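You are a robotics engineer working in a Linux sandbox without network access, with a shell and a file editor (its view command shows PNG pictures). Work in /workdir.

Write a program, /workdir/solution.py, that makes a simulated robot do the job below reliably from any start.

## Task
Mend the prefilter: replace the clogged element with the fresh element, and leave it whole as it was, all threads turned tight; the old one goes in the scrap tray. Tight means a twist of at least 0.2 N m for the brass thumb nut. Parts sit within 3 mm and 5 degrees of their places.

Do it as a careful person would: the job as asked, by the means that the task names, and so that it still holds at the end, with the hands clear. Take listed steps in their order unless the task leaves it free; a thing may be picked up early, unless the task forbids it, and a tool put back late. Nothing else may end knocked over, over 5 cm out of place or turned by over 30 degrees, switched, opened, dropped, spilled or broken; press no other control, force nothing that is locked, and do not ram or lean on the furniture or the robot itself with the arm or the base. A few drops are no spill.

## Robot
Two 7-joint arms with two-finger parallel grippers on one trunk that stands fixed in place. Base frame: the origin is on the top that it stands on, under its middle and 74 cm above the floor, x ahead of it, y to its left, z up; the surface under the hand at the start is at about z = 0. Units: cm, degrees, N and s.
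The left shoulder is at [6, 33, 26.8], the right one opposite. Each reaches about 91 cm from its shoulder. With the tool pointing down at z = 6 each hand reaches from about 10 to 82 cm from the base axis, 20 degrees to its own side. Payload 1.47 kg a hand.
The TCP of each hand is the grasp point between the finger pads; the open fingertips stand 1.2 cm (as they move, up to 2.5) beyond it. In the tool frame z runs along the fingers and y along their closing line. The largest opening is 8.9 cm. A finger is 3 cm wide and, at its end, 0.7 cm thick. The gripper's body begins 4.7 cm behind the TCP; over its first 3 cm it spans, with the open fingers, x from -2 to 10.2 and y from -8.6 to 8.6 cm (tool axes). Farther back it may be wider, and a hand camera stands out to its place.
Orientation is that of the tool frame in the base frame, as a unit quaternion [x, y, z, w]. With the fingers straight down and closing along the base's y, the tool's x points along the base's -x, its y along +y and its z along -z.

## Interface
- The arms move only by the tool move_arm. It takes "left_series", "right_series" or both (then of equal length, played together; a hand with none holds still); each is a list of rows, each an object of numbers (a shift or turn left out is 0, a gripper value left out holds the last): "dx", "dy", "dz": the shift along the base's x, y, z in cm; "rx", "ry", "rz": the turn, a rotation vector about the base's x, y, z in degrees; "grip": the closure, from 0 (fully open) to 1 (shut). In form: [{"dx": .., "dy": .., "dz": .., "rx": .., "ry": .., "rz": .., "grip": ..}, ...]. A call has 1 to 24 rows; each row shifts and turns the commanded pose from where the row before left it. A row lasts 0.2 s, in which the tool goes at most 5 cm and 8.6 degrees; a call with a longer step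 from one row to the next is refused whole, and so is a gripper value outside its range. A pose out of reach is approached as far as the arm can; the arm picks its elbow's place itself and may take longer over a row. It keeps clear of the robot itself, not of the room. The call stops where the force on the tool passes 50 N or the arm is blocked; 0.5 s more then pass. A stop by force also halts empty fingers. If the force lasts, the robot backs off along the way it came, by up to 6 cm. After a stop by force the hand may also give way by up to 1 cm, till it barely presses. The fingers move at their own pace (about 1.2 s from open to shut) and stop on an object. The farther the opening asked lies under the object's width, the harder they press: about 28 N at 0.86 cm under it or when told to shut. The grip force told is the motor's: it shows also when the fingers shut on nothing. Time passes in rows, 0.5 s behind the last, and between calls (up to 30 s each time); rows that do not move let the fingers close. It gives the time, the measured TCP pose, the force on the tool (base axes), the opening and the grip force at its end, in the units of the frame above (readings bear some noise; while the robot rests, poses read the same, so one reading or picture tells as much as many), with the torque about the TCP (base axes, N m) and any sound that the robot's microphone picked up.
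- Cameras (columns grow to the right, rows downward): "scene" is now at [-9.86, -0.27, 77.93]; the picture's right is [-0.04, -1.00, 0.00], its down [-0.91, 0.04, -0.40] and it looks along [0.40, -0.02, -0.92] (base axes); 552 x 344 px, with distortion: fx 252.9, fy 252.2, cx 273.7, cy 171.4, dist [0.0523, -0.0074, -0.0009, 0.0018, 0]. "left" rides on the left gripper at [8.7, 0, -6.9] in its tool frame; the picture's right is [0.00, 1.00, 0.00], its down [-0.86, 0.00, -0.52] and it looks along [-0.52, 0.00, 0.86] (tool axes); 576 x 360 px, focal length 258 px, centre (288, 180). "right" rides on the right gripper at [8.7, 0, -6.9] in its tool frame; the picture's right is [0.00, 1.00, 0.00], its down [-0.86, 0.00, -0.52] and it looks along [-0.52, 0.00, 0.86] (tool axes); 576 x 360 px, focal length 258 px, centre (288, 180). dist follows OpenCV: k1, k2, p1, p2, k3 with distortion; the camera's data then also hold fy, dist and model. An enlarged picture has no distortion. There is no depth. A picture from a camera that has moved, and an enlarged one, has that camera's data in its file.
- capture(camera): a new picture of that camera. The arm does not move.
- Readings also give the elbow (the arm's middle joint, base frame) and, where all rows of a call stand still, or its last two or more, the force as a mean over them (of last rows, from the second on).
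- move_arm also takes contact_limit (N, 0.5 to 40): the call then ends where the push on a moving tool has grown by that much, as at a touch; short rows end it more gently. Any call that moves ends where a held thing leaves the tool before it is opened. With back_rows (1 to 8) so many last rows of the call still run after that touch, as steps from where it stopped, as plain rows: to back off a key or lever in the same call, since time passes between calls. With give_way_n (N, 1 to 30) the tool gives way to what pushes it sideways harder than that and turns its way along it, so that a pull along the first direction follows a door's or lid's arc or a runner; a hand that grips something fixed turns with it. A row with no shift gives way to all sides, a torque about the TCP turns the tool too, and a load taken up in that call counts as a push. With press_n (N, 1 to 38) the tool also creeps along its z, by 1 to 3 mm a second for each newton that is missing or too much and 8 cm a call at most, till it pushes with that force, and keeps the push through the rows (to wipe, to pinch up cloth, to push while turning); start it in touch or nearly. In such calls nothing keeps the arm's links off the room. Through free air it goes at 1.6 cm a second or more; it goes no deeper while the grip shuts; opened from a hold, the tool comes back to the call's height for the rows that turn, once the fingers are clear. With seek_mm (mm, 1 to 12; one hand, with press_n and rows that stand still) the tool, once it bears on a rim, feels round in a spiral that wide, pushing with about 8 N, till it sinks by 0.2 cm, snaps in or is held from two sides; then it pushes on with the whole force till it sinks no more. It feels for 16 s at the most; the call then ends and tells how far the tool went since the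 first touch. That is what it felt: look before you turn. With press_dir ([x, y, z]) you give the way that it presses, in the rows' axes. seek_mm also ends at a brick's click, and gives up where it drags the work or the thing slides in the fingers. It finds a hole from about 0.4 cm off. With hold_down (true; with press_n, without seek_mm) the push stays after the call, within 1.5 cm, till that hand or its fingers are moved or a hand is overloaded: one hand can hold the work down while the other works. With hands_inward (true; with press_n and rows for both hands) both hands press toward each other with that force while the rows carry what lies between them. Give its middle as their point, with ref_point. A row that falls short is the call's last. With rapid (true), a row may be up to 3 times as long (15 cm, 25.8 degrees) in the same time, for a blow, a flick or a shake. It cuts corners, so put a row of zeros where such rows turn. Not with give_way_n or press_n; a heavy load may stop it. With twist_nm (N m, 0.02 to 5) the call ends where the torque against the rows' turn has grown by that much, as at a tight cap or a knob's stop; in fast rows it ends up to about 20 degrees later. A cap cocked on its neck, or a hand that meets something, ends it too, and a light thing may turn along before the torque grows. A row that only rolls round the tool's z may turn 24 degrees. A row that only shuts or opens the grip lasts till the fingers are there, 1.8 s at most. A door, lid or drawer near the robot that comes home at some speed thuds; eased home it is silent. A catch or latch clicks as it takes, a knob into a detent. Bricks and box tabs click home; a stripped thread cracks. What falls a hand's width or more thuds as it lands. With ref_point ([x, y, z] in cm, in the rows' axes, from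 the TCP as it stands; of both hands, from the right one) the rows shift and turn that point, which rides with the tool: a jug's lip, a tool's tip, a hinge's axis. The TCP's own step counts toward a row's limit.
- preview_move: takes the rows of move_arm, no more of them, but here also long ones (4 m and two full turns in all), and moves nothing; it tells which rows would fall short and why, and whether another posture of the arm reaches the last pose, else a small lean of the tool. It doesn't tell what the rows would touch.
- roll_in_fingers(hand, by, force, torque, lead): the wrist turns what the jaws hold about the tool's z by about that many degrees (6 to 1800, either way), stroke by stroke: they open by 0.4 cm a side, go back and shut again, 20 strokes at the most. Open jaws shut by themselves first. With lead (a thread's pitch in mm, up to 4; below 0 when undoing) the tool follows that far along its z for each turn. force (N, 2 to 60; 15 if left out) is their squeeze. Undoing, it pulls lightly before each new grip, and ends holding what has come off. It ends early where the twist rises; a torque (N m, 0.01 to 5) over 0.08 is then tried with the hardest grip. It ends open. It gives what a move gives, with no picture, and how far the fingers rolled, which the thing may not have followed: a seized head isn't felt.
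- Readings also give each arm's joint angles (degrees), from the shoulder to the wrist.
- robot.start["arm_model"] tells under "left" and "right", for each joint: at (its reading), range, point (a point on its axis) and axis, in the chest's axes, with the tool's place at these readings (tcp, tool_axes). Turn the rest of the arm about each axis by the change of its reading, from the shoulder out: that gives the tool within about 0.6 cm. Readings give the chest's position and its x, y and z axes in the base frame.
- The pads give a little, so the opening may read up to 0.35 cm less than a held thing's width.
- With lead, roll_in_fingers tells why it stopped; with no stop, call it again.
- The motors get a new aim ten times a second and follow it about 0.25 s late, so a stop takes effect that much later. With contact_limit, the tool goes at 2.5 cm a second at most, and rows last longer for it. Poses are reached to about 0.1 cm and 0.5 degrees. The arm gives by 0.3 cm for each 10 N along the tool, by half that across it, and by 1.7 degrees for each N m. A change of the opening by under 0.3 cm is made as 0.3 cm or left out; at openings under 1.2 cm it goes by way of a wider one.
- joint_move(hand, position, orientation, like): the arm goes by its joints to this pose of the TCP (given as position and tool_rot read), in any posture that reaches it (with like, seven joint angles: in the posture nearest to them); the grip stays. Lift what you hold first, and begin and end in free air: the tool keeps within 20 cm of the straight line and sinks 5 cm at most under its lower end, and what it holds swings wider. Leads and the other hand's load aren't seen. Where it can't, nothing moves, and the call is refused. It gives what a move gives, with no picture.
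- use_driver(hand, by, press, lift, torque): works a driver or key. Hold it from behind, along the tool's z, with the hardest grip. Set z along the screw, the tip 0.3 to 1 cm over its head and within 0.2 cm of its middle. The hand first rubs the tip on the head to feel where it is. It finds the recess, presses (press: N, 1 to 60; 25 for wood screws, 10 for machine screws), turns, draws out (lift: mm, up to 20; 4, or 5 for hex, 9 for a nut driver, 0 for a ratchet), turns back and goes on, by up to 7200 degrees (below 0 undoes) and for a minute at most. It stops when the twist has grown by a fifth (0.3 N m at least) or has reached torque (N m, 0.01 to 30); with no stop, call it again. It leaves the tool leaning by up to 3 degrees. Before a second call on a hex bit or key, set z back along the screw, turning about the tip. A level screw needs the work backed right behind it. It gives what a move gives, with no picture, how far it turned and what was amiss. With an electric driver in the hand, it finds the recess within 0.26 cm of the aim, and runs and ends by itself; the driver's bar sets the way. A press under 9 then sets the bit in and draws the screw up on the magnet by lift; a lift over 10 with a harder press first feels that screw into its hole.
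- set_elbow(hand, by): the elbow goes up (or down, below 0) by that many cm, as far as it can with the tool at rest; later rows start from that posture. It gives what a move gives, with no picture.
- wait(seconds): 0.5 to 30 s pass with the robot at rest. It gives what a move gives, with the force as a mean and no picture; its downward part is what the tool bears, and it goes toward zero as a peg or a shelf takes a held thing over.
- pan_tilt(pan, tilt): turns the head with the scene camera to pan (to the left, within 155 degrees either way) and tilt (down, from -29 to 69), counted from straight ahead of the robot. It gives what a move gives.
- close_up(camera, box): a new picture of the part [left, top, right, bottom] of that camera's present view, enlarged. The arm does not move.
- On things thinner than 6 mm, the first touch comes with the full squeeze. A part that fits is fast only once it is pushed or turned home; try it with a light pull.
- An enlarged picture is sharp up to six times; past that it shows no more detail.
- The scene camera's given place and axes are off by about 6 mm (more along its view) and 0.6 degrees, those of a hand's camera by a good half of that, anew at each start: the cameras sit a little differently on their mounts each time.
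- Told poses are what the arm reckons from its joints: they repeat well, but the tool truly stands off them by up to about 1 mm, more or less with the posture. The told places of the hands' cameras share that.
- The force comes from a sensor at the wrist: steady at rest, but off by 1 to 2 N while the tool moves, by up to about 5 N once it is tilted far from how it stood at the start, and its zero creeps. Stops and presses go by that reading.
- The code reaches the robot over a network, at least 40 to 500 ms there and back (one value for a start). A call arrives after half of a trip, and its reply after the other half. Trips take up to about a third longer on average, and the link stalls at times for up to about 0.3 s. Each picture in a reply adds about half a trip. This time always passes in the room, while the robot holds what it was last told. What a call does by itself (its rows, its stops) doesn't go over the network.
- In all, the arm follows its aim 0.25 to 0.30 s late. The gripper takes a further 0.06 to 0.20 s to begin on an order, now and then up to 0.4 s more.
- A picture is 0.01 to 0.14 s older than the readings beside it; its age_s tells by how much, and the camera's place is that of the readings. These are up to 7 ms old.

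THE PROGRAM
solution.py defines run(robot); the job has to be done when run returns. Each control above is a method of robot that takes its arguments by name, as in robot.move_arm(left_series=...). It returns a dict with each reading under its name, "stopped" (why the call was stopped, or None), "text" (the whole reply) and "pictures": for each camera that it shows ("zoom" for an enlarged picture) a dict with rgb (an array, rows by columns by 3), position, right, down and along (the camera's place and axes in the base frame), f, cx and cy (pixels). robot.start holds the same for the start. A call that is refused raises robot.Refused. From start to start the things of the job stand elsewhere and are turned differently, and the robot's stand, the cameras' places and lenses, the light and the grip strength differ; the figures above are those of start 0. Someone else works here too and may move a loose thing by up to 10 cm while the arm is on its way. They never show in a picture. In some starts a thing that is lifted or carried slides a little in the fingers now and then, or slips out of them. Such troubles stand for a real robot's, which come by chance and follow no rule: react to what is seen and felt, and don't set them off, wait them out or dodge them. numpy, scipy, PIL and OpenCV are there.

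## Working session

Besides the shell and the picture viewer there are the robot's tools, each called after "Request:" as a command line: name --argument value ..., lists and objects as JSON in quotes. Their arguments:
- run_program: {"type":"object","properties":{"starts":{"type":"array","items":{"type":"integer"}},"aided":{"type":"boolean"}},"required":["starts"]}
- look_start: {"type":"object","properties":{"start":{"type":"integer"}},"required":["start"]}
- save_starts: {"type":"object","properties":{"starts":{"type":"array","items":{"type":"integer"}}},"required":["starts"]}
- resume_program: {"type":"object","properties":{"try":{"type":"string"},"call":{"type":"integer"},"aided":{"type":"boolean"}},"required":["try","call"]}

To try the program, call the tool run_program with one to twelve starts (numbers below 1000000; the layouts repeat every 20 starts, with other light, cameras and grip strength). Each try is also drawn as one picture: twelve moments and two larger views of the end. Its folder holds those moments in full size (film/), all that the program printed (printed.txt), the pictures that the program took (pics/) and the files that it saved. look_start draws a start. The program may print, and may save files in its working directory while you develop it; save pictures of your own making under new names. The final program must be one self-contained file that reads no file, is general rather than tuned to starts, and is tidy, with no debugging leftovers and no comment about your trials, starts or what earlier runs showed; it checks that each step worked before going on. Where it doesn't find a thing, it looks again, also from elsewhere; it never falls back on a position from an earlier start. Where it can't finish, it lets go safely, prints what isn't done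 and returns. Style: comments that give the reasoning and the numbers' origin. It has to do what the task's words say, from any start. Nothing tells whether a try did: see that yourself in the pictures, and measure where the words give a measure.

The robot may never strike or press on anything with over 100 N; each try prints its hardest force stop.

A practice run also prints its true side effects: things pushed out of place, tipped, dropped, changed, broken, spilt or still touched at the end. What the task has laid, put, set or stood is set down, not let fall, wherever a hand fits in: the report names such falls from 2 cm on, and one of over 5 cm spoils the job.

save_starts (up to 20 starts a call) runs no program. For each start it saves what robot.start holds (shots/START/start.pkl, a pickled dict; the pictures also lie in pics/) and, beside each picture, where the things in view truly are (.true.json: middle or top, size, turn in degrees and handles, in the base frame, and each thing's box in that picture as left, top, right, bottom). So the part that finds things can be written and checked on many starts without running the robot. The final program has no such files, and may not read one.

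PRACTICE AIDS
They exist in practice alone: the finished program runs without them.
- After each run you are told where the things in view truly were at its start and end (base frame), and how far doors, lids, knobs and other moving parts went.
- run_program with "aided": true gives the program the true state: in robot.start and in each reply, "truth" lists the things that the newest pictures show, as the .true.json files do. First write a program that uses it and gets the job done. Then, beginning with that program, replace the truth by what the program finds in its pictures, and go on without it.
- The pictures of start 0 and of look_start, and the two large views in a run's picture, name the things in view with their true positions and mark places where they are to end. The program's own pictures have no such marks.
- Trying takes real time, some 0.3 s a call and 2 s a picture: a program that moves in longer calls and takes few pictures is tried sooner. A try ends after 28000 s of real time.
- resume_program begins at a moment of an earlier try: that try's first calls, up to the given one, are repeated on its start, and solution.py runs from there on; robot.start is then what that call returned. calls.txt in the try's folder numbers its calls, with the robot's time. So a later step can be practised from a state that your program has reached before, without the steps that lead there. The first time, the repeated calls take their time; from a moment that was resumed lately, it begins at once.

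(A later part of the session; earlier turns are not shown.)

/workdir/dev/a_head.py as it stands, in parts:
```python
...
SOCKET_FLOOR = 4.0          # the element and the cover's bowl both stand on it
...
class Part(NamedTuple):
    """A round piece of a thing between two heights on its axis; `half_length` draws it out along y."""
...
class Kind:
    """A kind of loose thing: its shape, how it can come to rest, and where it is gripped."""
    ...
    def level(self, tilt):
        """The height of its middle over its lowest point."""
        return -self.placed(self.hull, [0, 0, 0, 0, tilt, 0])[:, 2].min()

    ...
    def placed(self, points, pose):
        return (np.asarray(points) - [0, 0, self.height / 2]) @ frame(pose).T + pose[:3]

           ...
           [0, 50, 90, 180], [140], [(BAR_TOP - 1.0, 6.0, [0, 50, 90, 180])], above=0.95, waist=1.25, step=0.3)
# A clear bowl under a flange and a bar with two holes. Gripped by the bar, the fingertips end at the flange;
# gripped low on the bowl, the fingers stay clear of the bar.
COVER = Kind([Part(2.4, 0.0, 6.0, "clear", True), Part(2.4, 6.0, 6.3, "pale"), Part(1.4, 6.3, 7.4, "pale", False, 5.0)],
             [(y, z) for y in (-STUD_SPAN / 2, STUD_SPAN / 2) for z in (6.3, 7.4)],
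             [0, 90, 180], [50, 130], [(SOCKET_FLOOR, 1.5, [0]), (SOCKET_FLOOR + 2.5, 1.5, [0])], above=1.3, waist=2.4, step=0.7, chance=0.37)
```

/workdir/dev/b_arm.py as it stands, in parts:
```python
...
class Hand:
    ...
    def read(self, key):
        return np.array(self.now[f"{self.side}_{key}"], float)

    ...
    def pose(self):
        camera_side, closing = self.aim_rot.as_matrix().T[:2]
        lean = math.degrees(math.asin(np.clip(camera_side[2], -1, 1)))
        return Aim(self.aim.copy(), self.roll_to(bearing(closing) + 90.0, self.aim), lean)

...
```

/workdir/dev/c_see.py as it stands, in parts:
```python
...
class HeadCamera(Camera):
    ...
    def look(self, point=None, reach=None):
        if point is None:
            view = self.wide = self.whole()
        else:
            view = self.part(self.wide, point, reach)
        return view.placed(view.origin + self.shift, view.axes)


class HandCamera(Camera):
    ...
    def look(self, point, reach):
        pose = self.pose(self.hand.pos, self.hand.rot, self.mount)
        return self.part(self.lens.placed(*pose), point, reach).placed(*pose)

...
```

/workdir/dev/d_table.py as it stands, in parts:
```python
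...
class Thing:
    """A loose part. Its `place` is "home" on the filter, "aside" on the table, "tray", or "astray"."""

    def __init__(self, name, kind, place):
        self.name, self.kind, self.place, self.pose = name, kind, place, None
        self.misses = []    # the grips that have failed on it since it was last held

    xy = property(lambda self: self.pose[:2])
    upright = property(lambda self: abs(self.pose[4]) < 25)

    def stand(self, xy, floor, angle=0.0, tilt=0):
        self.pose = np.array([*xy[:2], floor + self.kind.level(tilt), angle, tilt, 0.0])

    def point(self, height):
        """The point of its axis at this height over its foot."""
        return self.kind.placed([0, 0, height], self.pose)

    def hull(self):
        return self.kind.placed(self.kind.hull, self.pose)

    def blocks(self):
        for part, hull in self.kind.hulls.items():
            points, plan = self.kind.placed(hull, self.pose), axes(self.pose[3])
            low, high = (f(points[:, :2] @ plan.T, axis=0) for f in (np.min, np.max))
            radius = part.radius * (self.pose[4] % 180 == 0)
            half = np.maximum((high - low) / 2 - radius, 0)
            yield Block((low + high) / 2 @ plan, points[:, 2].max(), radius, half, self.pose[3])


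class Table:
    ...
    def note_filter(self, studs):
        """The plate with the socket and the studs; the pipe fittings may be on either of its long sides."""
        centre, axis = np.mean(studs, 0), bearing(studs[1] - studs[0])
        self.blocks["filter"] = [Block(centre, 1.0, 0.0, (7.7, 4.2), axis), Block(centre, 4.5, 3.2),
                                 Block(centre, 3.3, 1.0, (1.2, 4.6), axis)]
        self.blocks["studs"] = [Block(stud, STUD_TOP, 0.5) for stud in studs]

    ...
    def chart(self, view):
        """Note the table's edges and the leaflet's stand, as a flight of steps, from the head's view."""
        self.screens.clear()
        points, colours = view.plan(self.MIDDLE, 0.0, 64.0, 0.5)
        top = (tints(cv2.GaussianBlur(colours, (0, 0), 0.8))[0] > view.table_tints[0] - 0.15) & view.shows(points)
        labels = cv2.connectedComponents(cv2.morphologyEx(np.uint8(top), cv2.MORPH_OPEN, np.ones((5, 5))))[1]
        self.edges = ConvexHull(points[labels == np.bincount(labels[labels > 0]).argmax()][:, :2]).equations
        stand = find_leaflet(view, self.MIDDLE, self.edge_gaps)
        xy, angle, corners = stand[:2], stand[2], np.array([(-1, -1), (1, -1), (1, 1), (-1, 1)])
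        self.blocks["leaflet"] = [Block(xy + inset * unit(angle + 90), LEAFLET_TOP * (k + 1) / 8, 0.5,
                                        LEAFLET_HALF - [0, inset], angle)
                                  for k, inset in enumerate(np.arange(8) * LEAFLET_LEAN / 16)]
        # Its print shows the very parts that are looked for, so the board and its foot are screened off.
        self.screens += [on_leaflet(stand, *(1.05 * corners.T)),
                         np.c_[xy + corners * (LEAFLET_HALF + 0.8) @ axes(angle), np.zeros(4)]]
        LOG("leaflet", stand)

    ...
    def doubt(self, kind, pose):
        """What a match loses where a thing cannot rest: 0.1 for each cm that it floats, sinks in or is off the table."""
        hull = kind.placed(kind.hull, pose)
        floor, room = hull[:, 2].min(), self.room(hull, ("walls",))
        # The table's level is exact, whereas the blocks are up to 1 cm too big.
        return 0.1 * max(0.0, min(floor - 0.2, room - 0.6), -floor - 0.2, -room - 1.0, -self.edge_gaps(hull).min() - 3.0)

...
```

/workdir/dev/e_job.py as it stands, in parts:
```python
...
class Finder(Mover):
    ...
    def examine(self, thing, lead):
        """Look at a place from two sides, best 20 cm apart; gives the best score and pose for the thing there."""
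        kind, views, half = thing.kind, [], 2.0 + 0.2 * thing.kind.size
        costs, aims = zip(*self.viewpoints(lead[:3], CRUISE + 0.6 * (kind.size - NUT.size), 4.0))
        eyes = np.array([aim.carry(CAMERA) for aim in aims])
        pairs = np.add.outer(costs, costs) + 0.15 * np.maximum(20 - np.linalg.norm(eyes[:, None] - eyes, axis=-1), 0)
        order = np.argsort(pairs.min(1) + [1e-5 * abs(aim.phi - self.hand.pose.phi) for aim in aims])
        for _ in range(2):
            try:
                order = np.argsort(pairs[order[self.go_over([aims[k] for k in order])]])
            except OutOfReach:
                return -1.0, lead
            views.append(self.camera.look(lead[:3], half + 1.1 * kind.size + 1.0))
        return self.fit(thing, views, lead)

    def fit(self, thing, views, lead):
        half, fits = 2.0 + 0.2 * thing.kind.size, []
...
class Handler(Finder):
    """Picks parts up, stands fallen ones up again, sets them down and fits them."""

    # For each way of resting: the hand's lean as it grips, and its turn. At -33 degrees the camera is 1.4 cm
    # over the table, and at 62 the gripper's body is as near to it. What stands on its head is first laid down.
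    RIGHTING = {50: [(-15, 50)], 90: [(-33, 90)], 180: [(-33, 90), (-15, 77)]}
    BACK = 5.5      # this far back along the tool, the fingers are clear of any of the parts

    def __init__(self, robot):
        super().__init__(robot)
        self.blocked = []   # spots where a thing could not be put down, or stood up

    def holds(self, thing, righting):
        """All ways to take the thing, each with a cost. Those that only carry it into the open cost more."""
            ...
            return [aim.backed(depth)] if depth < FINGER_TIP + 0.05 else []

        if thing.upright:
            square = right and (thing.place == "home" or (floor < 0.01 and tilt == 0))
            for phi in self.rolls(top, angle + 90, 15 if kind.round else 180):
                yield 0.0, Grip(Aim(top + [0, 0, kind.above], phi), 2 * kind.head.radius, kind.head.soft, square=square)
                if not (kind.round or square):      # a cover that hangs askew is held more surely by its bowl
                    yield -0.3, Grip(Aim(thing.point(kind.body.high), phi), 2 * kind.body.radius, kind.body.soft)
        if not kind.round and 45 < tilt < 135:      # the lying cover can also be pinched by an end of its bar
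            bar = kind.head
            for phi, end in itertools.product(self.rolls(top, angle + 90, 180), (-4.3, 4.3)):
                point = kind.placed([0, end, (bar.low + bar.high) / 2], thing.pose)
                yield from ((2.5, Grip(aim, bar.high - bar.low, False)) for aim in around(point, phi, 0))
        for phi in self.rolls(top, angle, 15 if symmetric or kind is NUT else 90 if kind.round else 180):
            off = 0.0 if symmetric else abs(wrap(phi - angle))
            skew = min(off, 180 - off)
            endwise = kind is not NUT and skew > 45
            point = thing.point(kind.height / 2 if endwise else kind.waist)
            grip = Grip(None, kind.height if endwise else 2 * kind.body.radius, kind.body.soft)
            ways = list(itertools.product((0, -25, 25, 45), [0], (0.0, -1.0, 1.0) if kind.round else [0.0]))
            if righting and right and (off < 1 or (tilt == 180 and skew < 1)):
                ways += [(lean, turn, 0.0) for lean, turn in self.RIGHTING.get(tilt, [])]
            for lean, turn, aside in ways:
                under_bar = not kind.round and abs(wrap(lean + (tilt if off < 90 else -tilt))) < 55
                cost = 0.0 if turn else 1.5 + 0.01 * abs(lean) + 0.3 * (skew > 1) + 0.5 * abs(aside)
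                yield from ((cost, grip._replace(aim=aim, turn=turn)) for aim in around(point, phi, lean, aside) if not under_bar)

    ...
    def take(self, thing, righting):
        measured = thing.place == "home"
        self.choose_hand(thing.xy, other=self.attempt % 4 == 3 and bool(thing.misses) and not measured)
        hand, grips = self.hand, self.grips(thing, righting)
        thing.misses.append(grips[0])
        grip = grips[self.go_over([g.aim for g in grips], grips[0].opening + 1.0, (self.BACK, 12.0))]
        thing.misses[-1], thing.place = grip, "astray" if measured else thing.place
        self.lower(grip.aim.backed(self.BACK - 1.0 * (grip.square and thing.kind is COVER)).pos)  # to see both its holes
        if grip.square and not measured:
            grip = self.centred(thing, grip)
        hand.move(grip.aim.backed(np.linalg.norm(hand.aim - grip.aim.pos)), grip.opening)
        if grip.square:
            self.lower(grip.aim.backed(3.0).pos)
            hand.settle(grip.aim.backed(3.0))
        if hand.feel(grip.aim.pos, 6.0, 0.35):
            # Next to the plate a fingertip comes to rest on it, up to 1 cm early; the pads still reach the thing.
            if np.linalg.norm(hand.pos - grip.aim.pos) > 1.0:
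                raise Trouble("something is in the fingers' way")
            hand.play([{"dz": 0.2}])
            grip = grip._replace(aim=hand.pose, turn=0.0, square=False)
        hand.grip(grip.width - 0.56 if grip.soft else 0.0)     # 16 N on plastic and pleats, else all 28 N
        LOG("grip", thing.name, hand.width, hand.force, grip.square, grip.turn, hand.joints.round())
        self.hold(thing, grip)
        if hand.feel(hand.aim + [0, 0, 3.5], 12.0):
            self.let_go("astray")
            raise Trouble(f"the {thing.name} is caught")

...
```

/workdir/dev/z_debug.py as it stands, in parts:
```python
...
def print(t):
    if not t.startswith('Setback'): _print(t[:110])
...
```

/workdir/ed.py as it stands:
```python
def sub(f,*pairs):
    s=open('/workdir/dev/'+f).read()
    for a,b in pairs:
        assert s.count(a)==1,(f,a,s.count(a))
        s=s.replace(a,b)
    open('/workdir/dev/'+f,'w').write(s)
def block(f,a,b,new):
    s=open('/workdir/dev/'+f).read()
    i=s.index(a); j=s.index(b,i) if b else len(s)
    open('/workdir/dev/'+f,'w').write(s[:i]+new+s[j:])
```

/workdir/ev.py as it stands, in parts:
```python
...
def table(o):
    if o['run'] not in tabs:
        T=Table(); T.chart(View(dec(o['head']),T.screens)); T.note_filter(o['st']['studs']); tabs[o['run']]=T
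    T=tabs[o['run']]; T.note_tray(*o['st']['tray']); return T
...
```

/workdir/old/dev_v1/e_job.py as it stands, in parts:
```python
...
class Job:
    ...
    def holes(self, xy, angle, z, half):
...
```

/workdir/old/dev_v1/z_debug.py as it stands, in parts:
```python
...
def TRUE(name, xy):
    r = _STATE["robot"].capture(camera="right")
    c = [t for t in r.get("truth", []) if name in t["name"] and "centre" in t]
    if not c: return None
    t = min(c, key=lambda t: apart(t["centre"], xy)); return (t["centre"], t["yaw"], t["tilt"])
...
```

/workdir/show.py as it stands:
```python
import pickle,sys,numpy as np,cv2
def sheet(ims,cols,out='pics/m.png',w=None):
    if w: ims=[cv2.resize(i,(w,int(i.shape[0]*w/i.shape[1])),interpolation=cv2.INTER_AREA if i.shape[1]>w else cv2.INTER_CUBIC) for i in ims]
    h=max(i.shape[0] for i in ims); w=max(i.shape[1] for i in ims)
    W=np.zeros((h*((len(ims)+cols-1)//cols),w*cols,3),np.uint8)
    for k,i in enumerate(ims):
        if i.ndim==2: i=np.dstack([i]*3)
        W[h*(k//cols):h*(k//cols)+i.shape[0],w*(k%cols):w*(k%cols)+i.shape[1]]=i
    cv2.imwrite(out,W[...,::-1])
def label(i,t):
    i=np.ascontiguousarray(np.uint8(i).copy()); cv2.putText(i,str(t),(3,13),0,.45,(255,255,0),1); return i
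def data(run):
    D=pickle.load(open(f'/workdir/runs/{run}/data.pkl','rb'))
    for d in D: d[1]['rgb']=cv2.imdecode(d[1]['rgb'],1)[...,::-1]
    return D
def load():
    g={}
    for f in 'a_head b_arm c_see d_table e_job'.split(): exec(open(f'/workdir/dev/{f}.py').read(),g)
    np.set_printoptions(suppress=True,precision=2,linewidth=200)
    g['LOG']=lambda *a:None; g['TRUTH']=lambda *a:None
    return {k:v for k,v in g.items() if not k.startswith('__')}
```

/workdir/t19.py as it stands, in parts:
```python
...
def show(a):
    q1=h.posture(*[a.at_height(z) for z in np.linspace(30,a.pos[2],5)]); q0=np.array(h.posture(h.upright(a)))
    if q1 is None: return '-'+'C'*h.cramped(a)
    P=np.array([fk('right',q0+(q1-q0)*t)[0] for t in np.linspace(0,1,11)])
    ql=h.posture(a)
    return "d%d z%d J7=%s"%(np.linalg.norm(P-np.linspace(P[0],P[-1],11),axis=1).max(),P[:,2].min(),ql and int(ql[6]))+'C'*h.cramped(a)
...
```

Request:
run_program --starts '[14,31,16,17,18,19]' --aided true

```text
start 14: the program ran to its end; ended at 1155 s after 575 calls; force stops 0; side effects: none; picture: runs/037_start14/film.png
truly, at the start (base frame, cm): fresh element middle [13.0, 13.1, 2.5], turned 52.0 degrees; filter cover middle [26.5, 10.2, 7.7], turned -135.0 degrees; brass thumb nut middle [29.9, 13.6, 12.3], turned -135.0 degrees; brass thumb nut middle [23.1, 6.9, 12.3], turned -135.0 degrees; clogged element middle [26.5, 10.2, 6.5], turned -135.0 degrees; scrap top [17.3, -11.7, 0.4], turned -135.0 degrees; leaflet middle [64.6, 16.9, 13.3], turned -123.0 degrees; scrap tray middle [17.3, -11.7, 1.1], turned -135.0 degrees
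truly, at the end (base frame, cm): fresh element middle [26.5, 10.3, 6.5], turned 48.0 degrees; filter cover middle [26.5, 10.3, 7.7], turned -135.0 degrees; brass thumb nut middle [29.9, 13.6, 12.3], turned -61.0 degrees; brass thumb nut middle [23.1, 6.9, 12.3], turned -58.0 degrees; clogged element middle [17.4, -11.6, 2.9], turned -42.0 degrees; scrap top [17.3, -11.7, 0.4], turned -135.0 degrees; scrap tray middle [17.3, -11.7, 1.1], turned -135.0 degrees
The filter is mended.

start 31: the program ran to its end; ended at 645 s after 422 calls; force stops 0; side effects: none; picture: runs/037_start31/film.png
truly, at the start (base frame, cm): fresh element middle [14.8, 10.8, 2.5], turned 179.0 degrees; filter cover middle [26.5, 10.2, 7.7], turned -135.0 degrees; brass thumb nut middle [29.9, 13.6, 12.3], turned -135.0 degrees; brass thumb nut middle [23.1, 6.9, 12.3], turned -135.0 degrees; clogged element middle [26.5, 10.2, 6.5], turned -135.0 degrees; scrap top [17.3, -11.7, 0.4], turned -135.0 degrees; leaflet middle [50.9, 6.6, 13.3], turned -127.0 degrees; scrap tray middle [17.3, -11.7, 1.1], turned -135.0 degrees
truly, at the end (base frame, cm): fresh element middle [14.8, 10.8, 2.5], turned 179.0 degrees; filter cover middle [26.5, 10.2, 7.7], turned -135.0 degrees; brass thumb nut middle [29.9, 13.6, 12.3], turned -135.0 degrees; brass thumb nut middle [38.1, 7.9, 0.9], turned -61.0 degrees; clogged element middle [26.5, 10.2, 6.5], turned -135.0 degrees; scrap top [17.3, -11.7, 0.4], turned -135.0 degrees; scrap tray middle [17.3, -11.7, 1.1], turned -135.0 degrees; leaflet middle [50.9, 6.6, 13.3], turned -127.0 degrees
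Not done: take the first nut off; take the second nut off; take the cover off; put the clogged element in the

start 16: the program ran to its end; ended at 1586 s after 831 calls; force stops 0; side effects: none; picture: runs/037_start16/film.png
truly, at the start (base frame, cm): fresh element middle [32.7, 2.3, 2.5], turned -5.0 degrees; filter cover middle [23.0, 6.7, 7.7], turned -135.0 degrees; brass thumb nut middle [26.4, 10.1, 12.3], turned -135.0 degrees; brass thumb nut middle [19.6, 3.3, 12.3], turned -135.0 degrees; scrap top [12.7, -6.8, 0.4], turned -43.0 degrees; leaflet middle [57.1, 4.5, 13.3], turned -139.0 degrees; scrap tray middle [12.7, -6.8, 1.1], turned -43.0 degrees
truly, at the end (base frame, cm): fresh element middle [23.0, 6.7, 6.5], turned -39.0 degrees; filter cover middle [23.0, 6.8, 7.7], turned 45.0 degrees; brass thumb nut middle [26.4, 10.1, 12.3], turned -70.0 degrees; brass thumb nut middle [19.6, 3.3, 12.3], turned -37.0 degrees; clogged element middle [12.8, -6.6, 2.9], turned -144.0 degrees; scrap top [12.7, -6.8, 0.4], turned -43.0 degrees
The filter is mended.

start 17: the program ran to its end; ended at 1443 s after 760 calls; force stops 0; side effects: none; picture: runs/037_start17/film.png
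truly, at the start (base frame, cm): fresh element middle [19.1, 15.4, 2.5], turned -136.0 degrees; filter cover middle [26.5, 10.2, 7.7], turned -135.0 degrees; brass thumb nut middle [29.9, 13.6, 12.3], turned -135.0 degrees; brass thumb nut middle [23.1, 6.9, 12.3], turned -135.0 degrees; clogged element middle [26.5, 10.2, 6.5], turned -135.0 degrees; scrap top [18.7, -6.6, 0.4], turned 45.0 degrees; leaflet middle [59.7, 10.3, 13.3], turned -139.0 degrees
truly, at the end (base frame, cm): fresh element middle [26.5, 10.2, 6.5], turned 139.0 degrees; filter cover middle [26.5, 10.2, 7.7], turned -135.0 degrees; brass thumb nut middle [29.9, 13.6, 12.3], turned -84.0 degrees; brass thumb nut middle [23.1, 6.9, 12.3], turned -117.0 degrees; clogged element middle [19.4, -6.1, 2.0], turned 139.0 degrees; scrap top [19.4, -6.2, 0.4], turned 45.0 degrees; scrap tray middle [19.4, -6.2, 1.1], turned 45.0 degrees
The filter is mended.

start 18: the program ran to its end; ended at 1891 s after 967 calls; force stops 0; side effects: none; picture: runs/037_start18/film.png
truly, at the start (base frame, cm): fresh element middle [30.4, -3.7, 2.5], turned -151.0 degrees; filter cover middle [26.5, 10.2, 7.7], turned -135.0 degrees; brass thumb nut middle [29.9, 13.6, 12.3], turned -135.0 degrees; brass thumb nut middle [23.1, 6.9, 12.3], turned -135.0 degrees; clogged element middle [26.5, 10.2, 6.5], turned -135.0 degrees; scrap top [17.3, -11.7, 0.4], turned -135.0 degrees; leaflet middle [60.9, 18.6, 13.3], turned -123.0 degrees; scrap tray middle [17.3, -11.7, 1.1], turned -135.0 degrees
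truly, at the end (base frame, cm): fresh element middle [26.5, 10.3, 6.5], turned 160.0 degrees; filter cover middle [26.6, 10.3, 7.7], turned 45.0 degrees; brass thumb nut middle [29.9, 13.6, 12.3], turned -68.0 degrees; brass thumb nut middle [23.1, 6.9, 12.3], turned -51.0 degrees; clogged element middle [17.3, -11.4, 2.9], turned -57.0 degrees; scrap top [17.3, -11.7, 0.4], turned -135.0 degrees; scrap tray middle [17.3, -11.7, 1.1], turned -135.0 degrees
The filter is mended.

start 19: the program ran to its end; ended at 1284 s after 741 calls; force stops 0; side effects: none; picture: runs/037_start19/film.png
truly, at the start (base frame, cm): fresh element middle [27.4, 19.3, 2.5], turned 139.0 degrees; filter cover middle [30.1, 13.8, 7.7], turned -135.0 degrees; brass thumb nut middle [33.4, 17.2, 12.3], turned -135.0 degrees; brass thumb nut middle [26.7, 10.4, 12.3], turned -135.0 degrees; clogged element middle [30.1, 13.8, 6.5], turned -135.0 degrees; scrap top [20.9, -8.1, 0.4], turned -135.0 degrees; scrap tray middle [20.9, -8.1, 1.1], turned -135.0 degrees
truly, at the end (base frame, cm): fresh element middle [30.1, 13.8, 6.5], turned 114.0 degrees; filter cover middle [30.1, 13.7, 7.7], turned 45.0 degrees; brass thumb nut middle [33.4, 17.2, 12.3], turned -53.0 degrees; brass thumb nut middle [26.7, 10.4, 12.3], turned -60.0 degrees; clogged element middle [21.0, -8.1, 2.9], turned -44.0 degrees; scrap top [20.9, -8.1, 0.4], turned -135.0 degrees; scrap tray middle [20.9, -8.1, 1.1], turned -135.0 degrees
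The filter is mended.
```

```bash
cd /workdir; python3 sm.py 037 1100; grep -h -E "PEEK|put_down.* (35|57|62) \[" runs/037*/log.txt | cut -c1-130
```

```text
== 037_start14  575 1154.5 The filter is mended.
||p | p | G 
  138 DROP(26,10,24) ex+11t5 g p | G 
  175 DROP(27,10,20) ex+24 g p ex+21 | ex+30 G i ex+13 | ex+30 G 
  280 DROP(38,6,24) ex+31 G p ex+11 ex+31 G i | ex+31 G i | ex+31 G i ||ex+22 |
== 037_start16  831 1585.9 The filter is mended.
||p | p | G 
  142 DROP(27,20,24) ex-24!(25,17,4.0,t2) ex+8t90 <171  (18.89 -9.20 39.21) (57.20 56.00 22.60 44.50 2.30 95.80 56.60)> <172  (19.80 -9.10 38.00) (56.00 58.30 21.50 56.30 2.00 82.30 53.80)> <173  (19.80 -9.10 38.10) (56.00 58.30 21.60 56.30 2.00 82.30 53.80)> <174  (19.70 -9.09 38.09) (56.20 58.20 21.50 65.30 2.20 73.40 53.60)> <175  (19.70 -9.09 38.09) (56.20 58.20 21.50 65.30 2.20 73.40 53.60)> g <176  (19.41 -9.70 39.61) (55.90 55.10 21.90 64.90 2.70 76.60 54.40)> <181  (24.19 -13.10 39.50) (44.70 54.90 14.80 71.10 14.60 60.10 72.70> p <182  (24.20 -13.19 39.59) (44.70 54.80 14.80 71.40 14.60 60.00 72.60> <185  (23.61 -12.19 38.72) (46.80 56.60 15.40 22.90 12.40 104.40 85.4> | G p ex+24 | ex+27 G 
  250 DROP ...... 0,t53) ex+19t90 g 
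  446 DROP(46,19,18) ex-100!(46,19,3.7,t0) ex+16t180 g77 p ex+12 ex+15t90 g p ex+14t90 <548  (18.39 -6.99 34.40) (64.00 65.00 2.90 23.40 5.80 107.80 28.10)> <548 right hand out of reach, approached as far as the arm can: row 1> <550  (20.41 -10.10 39.20) (55.70 55.30 10.50 59.50 9.50 79.60 42.30)> g90 p ex+28 G i | ex+29 G i | ex+30 G i ||ex+24 |
== 037_start17  760 1443.1 The filter is mended.
||p | p | G 
  142 DROP(27,10,24) ex-8!(25,11,8.1,t0 e1.0 t20) ex+3!(25,10,7.8,t2 e1.1 t20) ex-1!(26,10,8.1,t0 e0.8 t20) ex-10!(32,14,3.5,t89) ex-26!(36,-6,3.7,t90) g [197 the fingers missed the cover] ex-3!(25,10,8.5,t0 e0.6 t20) ex-0!(25,10,7.7,t0 e1.4 t20) ex-3!(25,10,8.4,t3 e0.7 t20) ex-12!(32,13,4.0,t92) ex+2!(25,11,9.3,t0 e1.0 t20) ex-2!(25,10,7.9,t0 e1.1 t20) ex-18!(39,-6,2.4,t90) g <279 stopped in row 12 (right hand): the held thing left the tool; th> ex+36 ex+35 G p | G 
  335 DROP(22,0,26) ex+22t88 ex+23t88 [357 something is in the fingers' way] ex+23t88 g p ex+25t89 | ex+29 G i ex+13 | ex+32 G 
  463 DROP(41,-15,24) ex+38 G p ex+13 ex+24 G i | ex+30 G i | ex+31 G i ||ex+24t89 |
== 037_start18  967 1890.8 The filter is mended.
||p | p | G 
  140 DROP(42,-7,24) ex+4!(39,-14,3.6,t63 e1.6 t90) ex+21t90 g p | G p ex+23 | ex+31 G 
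  243 DROP(27,7,20) ex-12!(26,12,7.2,t0) ex+26t89 g p ex+26t89 [296 something is in the hand's way] ex+26t89 g p ex+21t89 g p ex+23t89 g p ex+24t89 g90 p ex+31 G i i i ex+13 | ex+27t90 g90 
  477 DROP(41,-13,17) ex+16t130 g90 p+0.6 ex+12 ex+25t130 ex+22t130 g p ex+15t129 g90 p ex-1!(46,-6,3.5,t132) ex+22!(49,-7,3.6,t181) g p ex+24t180 g90 p ex+18t90 g90 p [683 the cover does not stand up] ex+13 ex+37 G i | ex+32 G i | ex+31 G i ||ex+23 |
== 037_start19  741 1284.4 The filter is mended.
||p | p | G 
  142 DROP(41,-4,24) ex+16t90 ex+17t90 g p | G 
  189 DROP(25,-1,26) ex-100!(25,-1,2.5,t0) ex+27 G p ex+22 | ex+22 g p ex+26 G i ex+13 | ex+24t90 g90 
  323 DROP(36,-13,28) ex-27!(32,-12,4.2,t56) ex+24t180 g p ex+11 ex+25t180 g90 p ex+17t89 g90 p ex+36 G i | ex+32 G i | ex+32 G i ||ex+22 |
== 037_start31  422  644.9 Not done: take the first nut off; take the second nut off; take the co
||ex-100!(36,21,0.9,t0) <90 right hand out of reach, approached as far as the arm can: row 7> ex-29!(27,9,12.3,t50) ex-9t180 ex-23!(28,10,12.9,t109) ex-27!(23,11,11.7,t90) ex-27!(13,11,2.4,t95) [186 the first nut is not in sight] ex-100!(36,21,0.9,t0) ex-19!(32,8,4.8,t90) ex-11t180 ex-23!(13,11,2.4,t50) ex-22!(28,6,3.5,t90) [295 the first nut is not in sight] ex-100!(36,21,0.9,t0) ex-4!(31,14,13.3,t50 e1.2 t0) ex-27!(25,12,11.5,t50) ex-10t180 <347  (12.79 -5.91 37.22) (70.20 60.90 32.10 -4.40 -33.40 122.80 -65.> <347 right hand out of reach, approached as far as the arm can: row 2> ex-25!(13,11,1.9,t45) ex-28!(28,6,1.4,t50) ex-100!(21,7,11.7,t90) [416 the first nut is not in sight] <419 left hand out of reach, approached as far as the arm can: row 4 >
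 318  659.9 PEEK lifted -33.00 3.16 (TRUE (30.80 -13.40 5.10) -146.00 89) [29.99 -12.30 6.62]
 325  672.7 PEEK over 57.00 3.16 (TRUE (34.10 -12.00 28.50) -7.00 1) [32.66 -11.38 29.98]
 327  687.1 put_down fresh element right [34.00 -12.00 2.50] 0.16 -62.13 57 [75.00 12.00 -6.00 152.00 -78.00 57.00 162.00] -0.77
 328  687.1 PEEK touch 57.00 3.16 (TRUE (34.10 -12.00 2.50) -7.00 1) [32.68 -11.45 3.92]
 493  958.0 PEEK lifted -15.00 4.81 (TRUE (29.70 24.40 7.20) -116.00 180) [29.40 24.55 9.34]
 499  969.5 PEEK over 62.00 4.81 (TRUE (41.50 22.40 29.20) 102.00 104) [39.57 21.98 29.94]
 501  984.2 put_down cover right [41.50 22.50 2.92] 0.11 -46.24 62 [72.00 43.00 -1.00 104.00 -99.00 49.00 142.00] 10.00
 502  984.2 PEEK touch 62.00 4.81 (TRUE (41.60 22.60 2.90) 102.00 103) [39.62 22.14 3.70]
 555 1095.1 PEEK lifted -33.00 4.67 (TRUE (27.90 26.50 5.90) 69.00 90) [27.12 26.73 6.59]
 560 1102.9 PEEK over 57.00 4.67 (TRUE (41.50 13.50 30.80) 79.00 0) [40.87 13.75 29.96]
 562 1118.1 put_down cover right [41.50 13.50 3.70] -0.02 -75.64 57 [72.00 46.00 -1.00 97.00 -66.00 66.00 138.00] 3.03
 563 1118.1 PEEK touch 57.00 4.67 (TRUE (41.60 13.60 3.70) 79.00 0) [40.94 13.84 2.82]
 397  819.0 PEEK lifted -33.00 3.16 (TRUE (12.90 2.90 5.10) 5.00 89) [12.82 4.11 6.67]
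 402  827.3 PEEK over 57.00 3.16 (TRUE (12.80 3.10 28.80) 85.00 1) [14.12 2.06 29.96]
 404  841.9 put_down fresh element right [13.00 3.00 2.50] -0.10 62.03 57 [46.00 14.00 3.00 150.00 80.00 58.00 -161.00] 1.17
 405  841.9 PEEK touch 57.00 3.16 (TRUE (12.90 3.10 2.50) 85.00 1) [14.16 2.05 3.66]
 475  960.4 PEEK lifted -33.00 4.76 (TRUE (40.40 -12.20 5.00) 19.00 108) [40.49 -12.76 6.62]
 499 1003.3 PEEK lifted -33.00 4.72 (TRUE (40.40 -12.30 6.90) 16.00 129) [40.65 -13.17 6.57]
 506 1015.0 PEEK over 57.00 4.72 (TRUE (34.80 -12.90 30.90) -131.00 39) [35.05 -13.06 29.99]
 508 1029.6 put_down cover right [35.50 -13.50 3.70] 0.63 -76.06 57 [63.00 19.00 -0.00 143.00 -65.00 63.00 160.00] 0.85
 509 1029.6 PEEK touch 57.00 4.72 (TRUE (34.80 -12.80 4.40) -131.00 39) [35.01 -12.99 3.47]
 575 1172.3 PEEK lifted -33.00 4.72 (TRUE (32.40 -4.40 6.90) -132.00 129) [31.75 -3.73 6.58]
 580 1180.0 PEEK over 57.00 4.72 (TRUE (40.50 -5.80 31.00) -98.00 39) [40.82 -5.91 29.95]
 582 1194.5 put_down cover right [41.50 -6.00 3.70] 0.48 -45.62 57 [50.00 18.00 6.00 144.00 -104.00 53.00 159.00] 0.69
 583 1194.5 PEEK touch 57.00 4.72 (TRUE (40.50 -5.80 4.40) -98.00 39) [40.83 -5.87 3.32]
 640 1317.5 PEEK lifted -33.00 4.80 (TRUE (43.00 -9.10 7.20) -146.00 180) [42.67 -8.58 9.29]
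 646 1328.7 PEEK over 57.00 4.80 (TRUE (35.60 -6.00 29.40) 73.00 96) [33.60 -5.41 29.98]
 648 1343.4 put_down cover right [35.50 -6.00 2.40] 0.35 -62.51 57 [70.00 18.00 0.00 144.00 -81.00 58.00 159.00] 0.63
 649 1343.4 PEEK touch 57.00 4.80 (TRUE (35.60 -5.90 2.60) 73.00 90) [33.56 -5.41 3.19]
 670 1387.0 PEEK lifted -33.00 4.80 (TRUE (35.40 -5.70 5.90) 74.00 90) [34.47 -5.46 6.49]
 675 1395.7 PEEK over 57.00 4.80 (TRUE (38.50 -3.00 31.00) 87.00 0) [37.85 -3.01 29.97]
 677 1411.0 put_down cover right [38.50 -3.00 3.70] -0.30 -45.62 57 [58.00 20.00 4.00 144.00 -105.00 53.00 160.00] -0.94
 678 1411.0 PEEK touch 57.00 4.80 (TRUE (38.50 -2.90 3.70) 87.00 0) [37.88 -2.97 2.54]
 320  611.1 PEEK lifted -33.00 4.79 (TRUE (36.80 -13.00 5.80) -58.00 90) [36.04 -13.48 6.56]
 397  744.1 PEEK lifted -33.00 4.79 (TRUE (46.10 -9.10 7.20) -150.00 180) [45.85 -8.66 9.17]
 404  755.5 PEEK over 57.00 4.79 (TRUE (40.20 -4.50 29.70) 85.00 90) [38.03 -4.32 30.03]
 406  770.4 put_down cover right [40.00 -4.50 2.40] -0.11 -46.86 57 [57.00 19.00 4.00 145.00 -103.00 53.00 161.00] 5.21
 407  770.4 PEEK touch 57.00 4.79 (TRUE (40.20 -4.50 2.40) 85.00 90) [38.08 -4.30 2.73]
 428  811.1 PEEK lifted -33.00 4.79 (TRUE (40.20 -4.50 5.90) 86.00 90) [39.09 -4.43 6.54]
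 433  818.0 PEEK over 57.00 4.79 (TRUE (44.50 0.00 31.10) 86.00 1) [43.74 0.11 30.00]
 435  832.9 put_down cover right [44.50 0.00 3.70] -0.25 -45.54 57 [54.00 26.00 2.00 132.00 -104.00 50.00 154.00] 0.28
 436  832.9 PEEK touch 57.00 4.79 (TRUE (44.60 0.10 3.70) 86.00 0) [43.86 0.14 2.59]
```

```bash
cd /workdir && awk '$1>=270 && $1<=405' runs/037_start18/log.txt | grep -E "examine|grip|put_down|TROUBLE|elbow" | sed -e 's/((-*0\.[0-9][0-9] [0-9-]*) .*//' | cut -c1-140; grep -E "examine" runs/037_start31/log.txt | grep "38\.[0-9]* [78]" | cut -c1-150
cat > off.py <<'E'
"""offline Finder from a run's data"""
import numpy as np, re
from show import data
np.set_printoptions(suppress=True,precision=2,linewidth=200)
def load(run):
    src=''.join(open('/workdir/dev/'+f).read() for f in ['a_head.py','b_arm.py','c_see.py','d_table.py','e_job.py'])
    g={'LOG':lambda *a:None,'TRUTH':lambda *a:None}; exec(src,g)
    D=data(run); log=open(f'/workdir/runs/{run}/log.txt').read()
    nums=lambda s:np.array([float(x) for x in re.findall(r'-?\d+\.\d+',s)])
    st=nums([l for l in log.split('\n') if ' studs ' in l][0].split('studs')[1])[:4].reshape(2,2)
    sv=nums([l for l in log.split('\n') if ' survey ' in l][0].split('survey')[1])
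    F=g['Finder'].__new__(g['Finder']); F.table=T=g['Table'](); F.attempt=1; F.studs=list(st); F.things=[]
    v=g['View'](D[0][1],T.screens); T.chart(v.placed(v.origin+sv[-3:],v.axes)); T.note_filter(F.studs)
    def views(call): return [g['View'](d[1],T.screens) for d in D if d[0]<=call][-2:]
    return g,F,views
E
cat > t20.py <<'E'
from off import *
g,F,views=load('037_start31')
log=open('runs/037_start31/log.txt').read().split('\n')
calls=[int(l.split()[0]) for l in log if 'examine' in l and re.search(r'\[3[78]\.\d+ [78]\.',l)]
th=g['Thing']('nut',g['NUT'],'astray'); import show
for c in calls:
    vs=views(c); lead=np.array([38,8,.9,0,0,0.])
    a=F.fit(th,vs,lead)
    for v in vs: v.screens=[]
    b=F.fit(th,vs,lead); print(c,a,b,F.table.doubt(g['NUT'],b[1]))
show.sheet([show.label(np.uint8(v.rgb),c) for c in calls[:2] for v in views(c)],2,w=576)
E
python3 t20.py
```

```text
 270  544.4 examine fresh element right 0.26 [30.10 -6.73 1.53 274.11 91.35 0.00] (TRUE (30.10 -6.70 1.60) -174.00 89) 
 270  544.4   grips ((3.08 47 0 0) (3.27 47 0 0) (3.34 -43 0 0) (3.83 -43 0 0))
 276  559.8 grip fresh element 3.16 [0.00 -0.30 -0.10] False 0 [40.00 5.00 8.00 152.00 -2.00 24.00 -45.00]
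 283  581.2 put_down fresh element right [28.00 -3.00 1.60] 0.05 -73.96 0 [27.00 7.00 24.00 149.00 -7.00 25.00 79.00] 4.08
 293  593.7 examine fresh element right 0.26 [27.79 -3.00 1.45 159.29 90.00 0.00] (TRUE (27.80 -3.00 1.60) 69.00 89) 
 293  593.7   grips ((1.97 105 -33 90) (2.54 -75 0 0) (2.58 105 25 0) (2.62 -75 0 0))
 296  603.3 TROUBLE something is in the hand's way
 313  627.0 examine fresh element right 0.26 [27.79 -2.92 1.53 157.73 90.00 0.00] (TRUE (27.80 -3.00 1.60) 69.00 89) 
 313  627.0   grips ((2.38 104 25 0) (2.49 -76 0 0) (2.60 -76 0 0) (2.83 14 0 0))
 320  649.9 grip fresh element 3.16 [0.20 0.40 0.10] False 0 [38.00 12.00 5.00 140.00 32.00 44.00 -141.00]
 329  679.8 put_down fresh element right [37.00 -1.50 1.60] -0.00 45.35 25 [40.00 13.00 4.00 142.00 67.00 18.00 -110.00] 2.63
 341  697.2 examine fresh element right 0.21 [36.86 -1.46 1.53 91.44 87.10 0.00] (TRUE (36.90 -1.50 1.60) 1.00 89) 
 341  697.2   grips ((1.59 46 0 0) (2.05 46 25 0) (2.09 46 0 0) (2.17 46 -33 90))
 348  715.3 grip fresh element 3.12 [-0.10 -0.20 -0.10] False 0 [46.00 16.00 0.00 134.00 -0.00 29.00 -45.00]
 354  732.8 put_down fresh element right [37.00 -1.50 1.60] 0.09 44.73 0 [44.00 16.00 2.00 134.00 -1.00 29.00 -44.00] 3.71
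 364  745.2 examine fresh element right 0.23 [37.08 -1.50 1.53 90.09 88.65 0.00] (TRUE (37.10 -1.50 1.60) 1.00 89) 
 364  745.2   grips ((1.59 45 0 0) (2.09 45 25 0) (2.09 45 0 0) (2.19 45 0 0))
 371  763.9 grip fresh element 3.16 [-0.40 -0.40 -0.20] False 0 [45.00 16.00 1.00 134.00 -1.00 29.00 -44.00]
 377  782.8 put_down fresh element right [13.00 3.00 1.60] 0.13 14.88 0 [56.00 6.00 22.00 150.00 -6.00 25.00 -11.00] 3.99
 388  796.8 examine fresh element right 0.24 [12.93 3.00 1.53 94.33 87.10 0.00] (TRUE (13.00 3.00 1.60) 5.00 89) 
 388  796.8   grips ((0.23 15 -33 90) (2.22 15 0 0) (2.27 15 -25 0) (2.73 15 0 0))
 395  816.5 grip fresh element 3.16 [-0.50 -0.60 -0.50] False 90 [73.00 27.00 11.00 117.00 -11.00 70.00 -3.00]
 404  841.9 put_down fresh element right [13.00 3.00 2.50] -0.10 62.03 57 [46.00 14.00 3.00 150.00 80.00 58.00 -161.00] 1.17
 109  205.0 examine first nut right -0.09 [37.98 8.00 1.00 -16.39 180.00 0.00] (TRUE (38.10 7.90 0.90) -61.00 180) ((-0.09 180) (-0.10 181) (-0.11 0) 
 222  362.9 examine first nut right -0.11 [38.00 8.00 0.90 32.78 180.00 0.00] (TRUE (38.10 7.90 0.90) -61.00 180) ((-0.13 90) (-0.13 0) (-0.14 180) (-
 340  527.5 examine first nut right -0.10 [38.02 8.04 0.97 210.00 178.25 0.00] (TRUE (38.10 7.90 0.90) -61.00 180) ((-0.10 180) (-0.10 180) (-0.12 0) 
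109 (np.float64(-0.09555972710917104), array([ 37.97,   8.  ,   0.91,   0.  , 180.  ,   0.  ])) (np.float64(0.2868658170732696), array([ 38.06,   7.97,   1.  ,   5.46, 180.  ,   0.  ])) 0.0
222 (np.float64(-0.10829203636557164), array([ 38.  ,   8.  ,   0.97,  21.86, 180.  ,   0.  ])) (np.float64(0.28895940180809787), array([ 38.1 ,   7.9 ,   0.9 ,  18.94, 180.  ,   0.  ])) 0.0
340 (np.float64(-0.09837186171257989), array([ 38.  ,   8.  ,   0.9 ,   5.46, 180.  ,   0.  ])) (np.float64(0.2868760234572552), array([ 38.12,   7.96,   1.07,  35.33, 180.  ,   0.  ])) 0.0
```

View /workdir/pics/m.png

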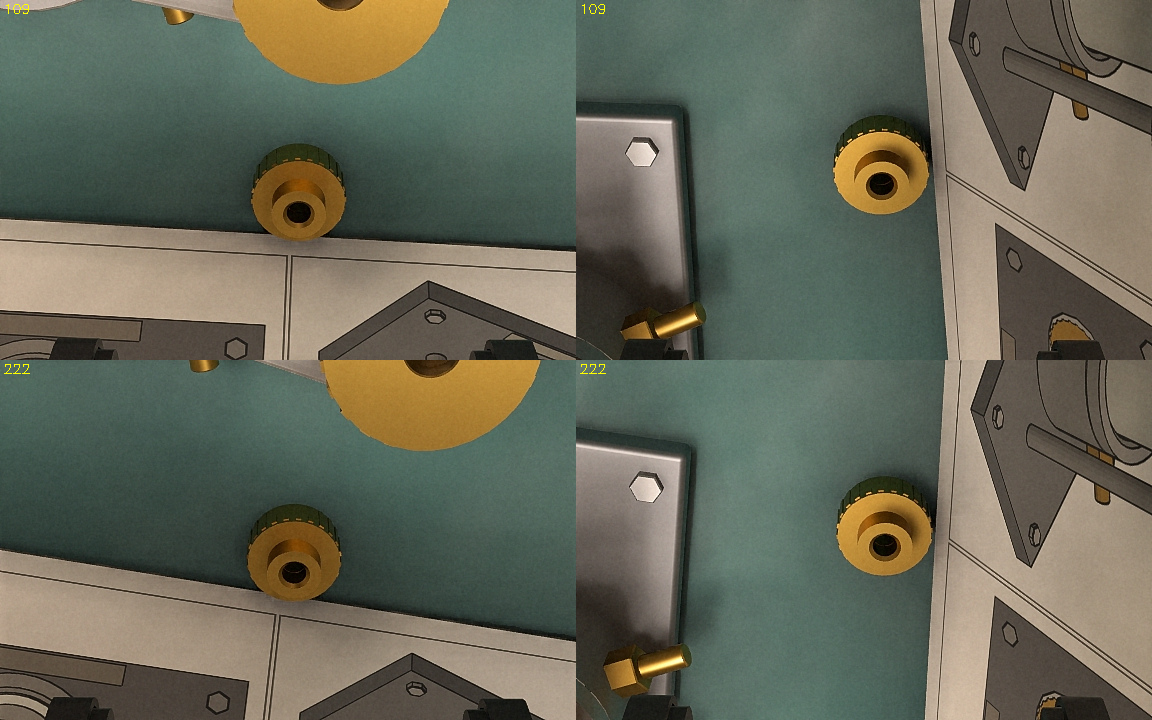

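```bash
cd /workdir && python3 - <<'E'
from ed import *
sub('a_head.py',('''# A clear bowl under a flange and a bar with two holes. Gripped by the bar, the fingertips end at the flange;
# gripped low on the bowl, the fingers stay clear of the bar.
COVER = Kind([Part(2.4, 0.0, 6.0, "clear", True), Part''','''# A clear bowl under a flange and a bar with two holes; it also rests at 130 degrees, on the edges of these two.
# Gripped by the bar, the fingertips end at the flange; gripped low on the bowl, the fingers stay clear of the bar.
COVER = Kind([Part(2.4, 0.0, 6.0, "clear"), Part'''),
('''             [0, 90, 180], [50, 130], [(SOCKET_FLOOR, 1.5, [0]), (SOCKET_FLOOR + 2.5, 1.5, [0])], above=1.3, waist=2.4, step=0.7, chance=0.37)''',
'''             [0, 90, 130, 180], [50], [(SOCKET_FLOOR, 1.5, [0, 20]), (SOCKET_FLOOR + 2.5, 1.5, [0])],
             above=1.3, waist=2.6, step=0.7, chance=0.37)'''))
sub('d_table.py',('abs(self.pose[4]) < 25','abs(self.pose[4]) < 33'),('1.05 * corners.T','1.03 * corners.T'),('LEAFLET_HALF + 0.8','LEAFLET_HALF + 0.5'))
sub('e_job.py',('''            views.append(self.camera.look(lead[:3], half + 1.1 * kind.size + 1.0))
''','''            views.append(self.camera.look(lead[:3], half + 1.1 * kind.size + 1.0))
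            if kind.head.colour == "yellow":    # the leaflet's white margin cannot pass for it, but it may lie there
                views[-1].screens = []
'''),
('90: [(-33, 90)], 180','90: [(-33, 90)], 130: [(-22, 40)], 180'),
('45 < tilt < 135:','60 < tilt < 115:'),
('# 16 N on plastic and pleats, else all 28 N','# 16 N on the pleats, else all 28 N'),
('cost = 0.0 if turn else 1.5 + 0.01','cost = 0.0 if turn else (2.3 if thing.place == "aside" else 1.5) + 0.01'),
)
E
python3 - <<'E'
import os; os.chdir('/workdir')
from off import *
for run,calls in (('037_start17',None),):
    g,F,views=load(run); print(g['COVER'].level(130))
    log=open(f'runs/{run}/log.txt').read().split('\n')
    L=[l for l in log if 'examine cover' in l and re.search(r'\) -?\d+\.00 20\)',l) and re.search(r'\[2[456]\.',l)]
    th=g['Thing']('cover',g['COVER'],'astray')
    for l in L[:5]:
        c=int(l.split()[0]); print(c,l[l.index('(TRUE'):][:45],F.fit(th,views(c),np.array([26,10,7.7,0,0,0.])))
E
```

```text
3.5096625241034163
150 (TRUE (25.70 10.40 8.80) -139.00 20) ((-0.09  (np.float64(-0.01994413437221782), array([ 26.2 ,  11.53,   8.73, 152.05,  18.22,  -3.49]))
166 (TRUE (25.70 10.40 8.80) -139.00 20) ((0.02 0 (np.float64(0.03978032949326868), array([ 25.66,  10.  ,   8.26, 130.87,  14.73,  -6.98]))
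173 (TRUE (25.70 10.40 8.80) -139.00 20) ((-0.01  (np.float64(-0.007053065002213338), array([ 25.6 ,  10.32,   8.08, 121.85,   0.  ,   0.  ]))
210 (TRUE (25.70 10.40 8.90) -143.00 20) ((-0.03  (np.float64(-0.014734839447630033), array([ 25.42,  10.05,   8.85, 136.14,  15.35, -13.95]))
227 (TRUE (25.70 10.40 8.90) -143.00 20) ((-0.00  (np.float64(0.01128177200180134), array([ 25.66,   9.58,   8.3 , 118.98,  18.84,   0.  ]))
```

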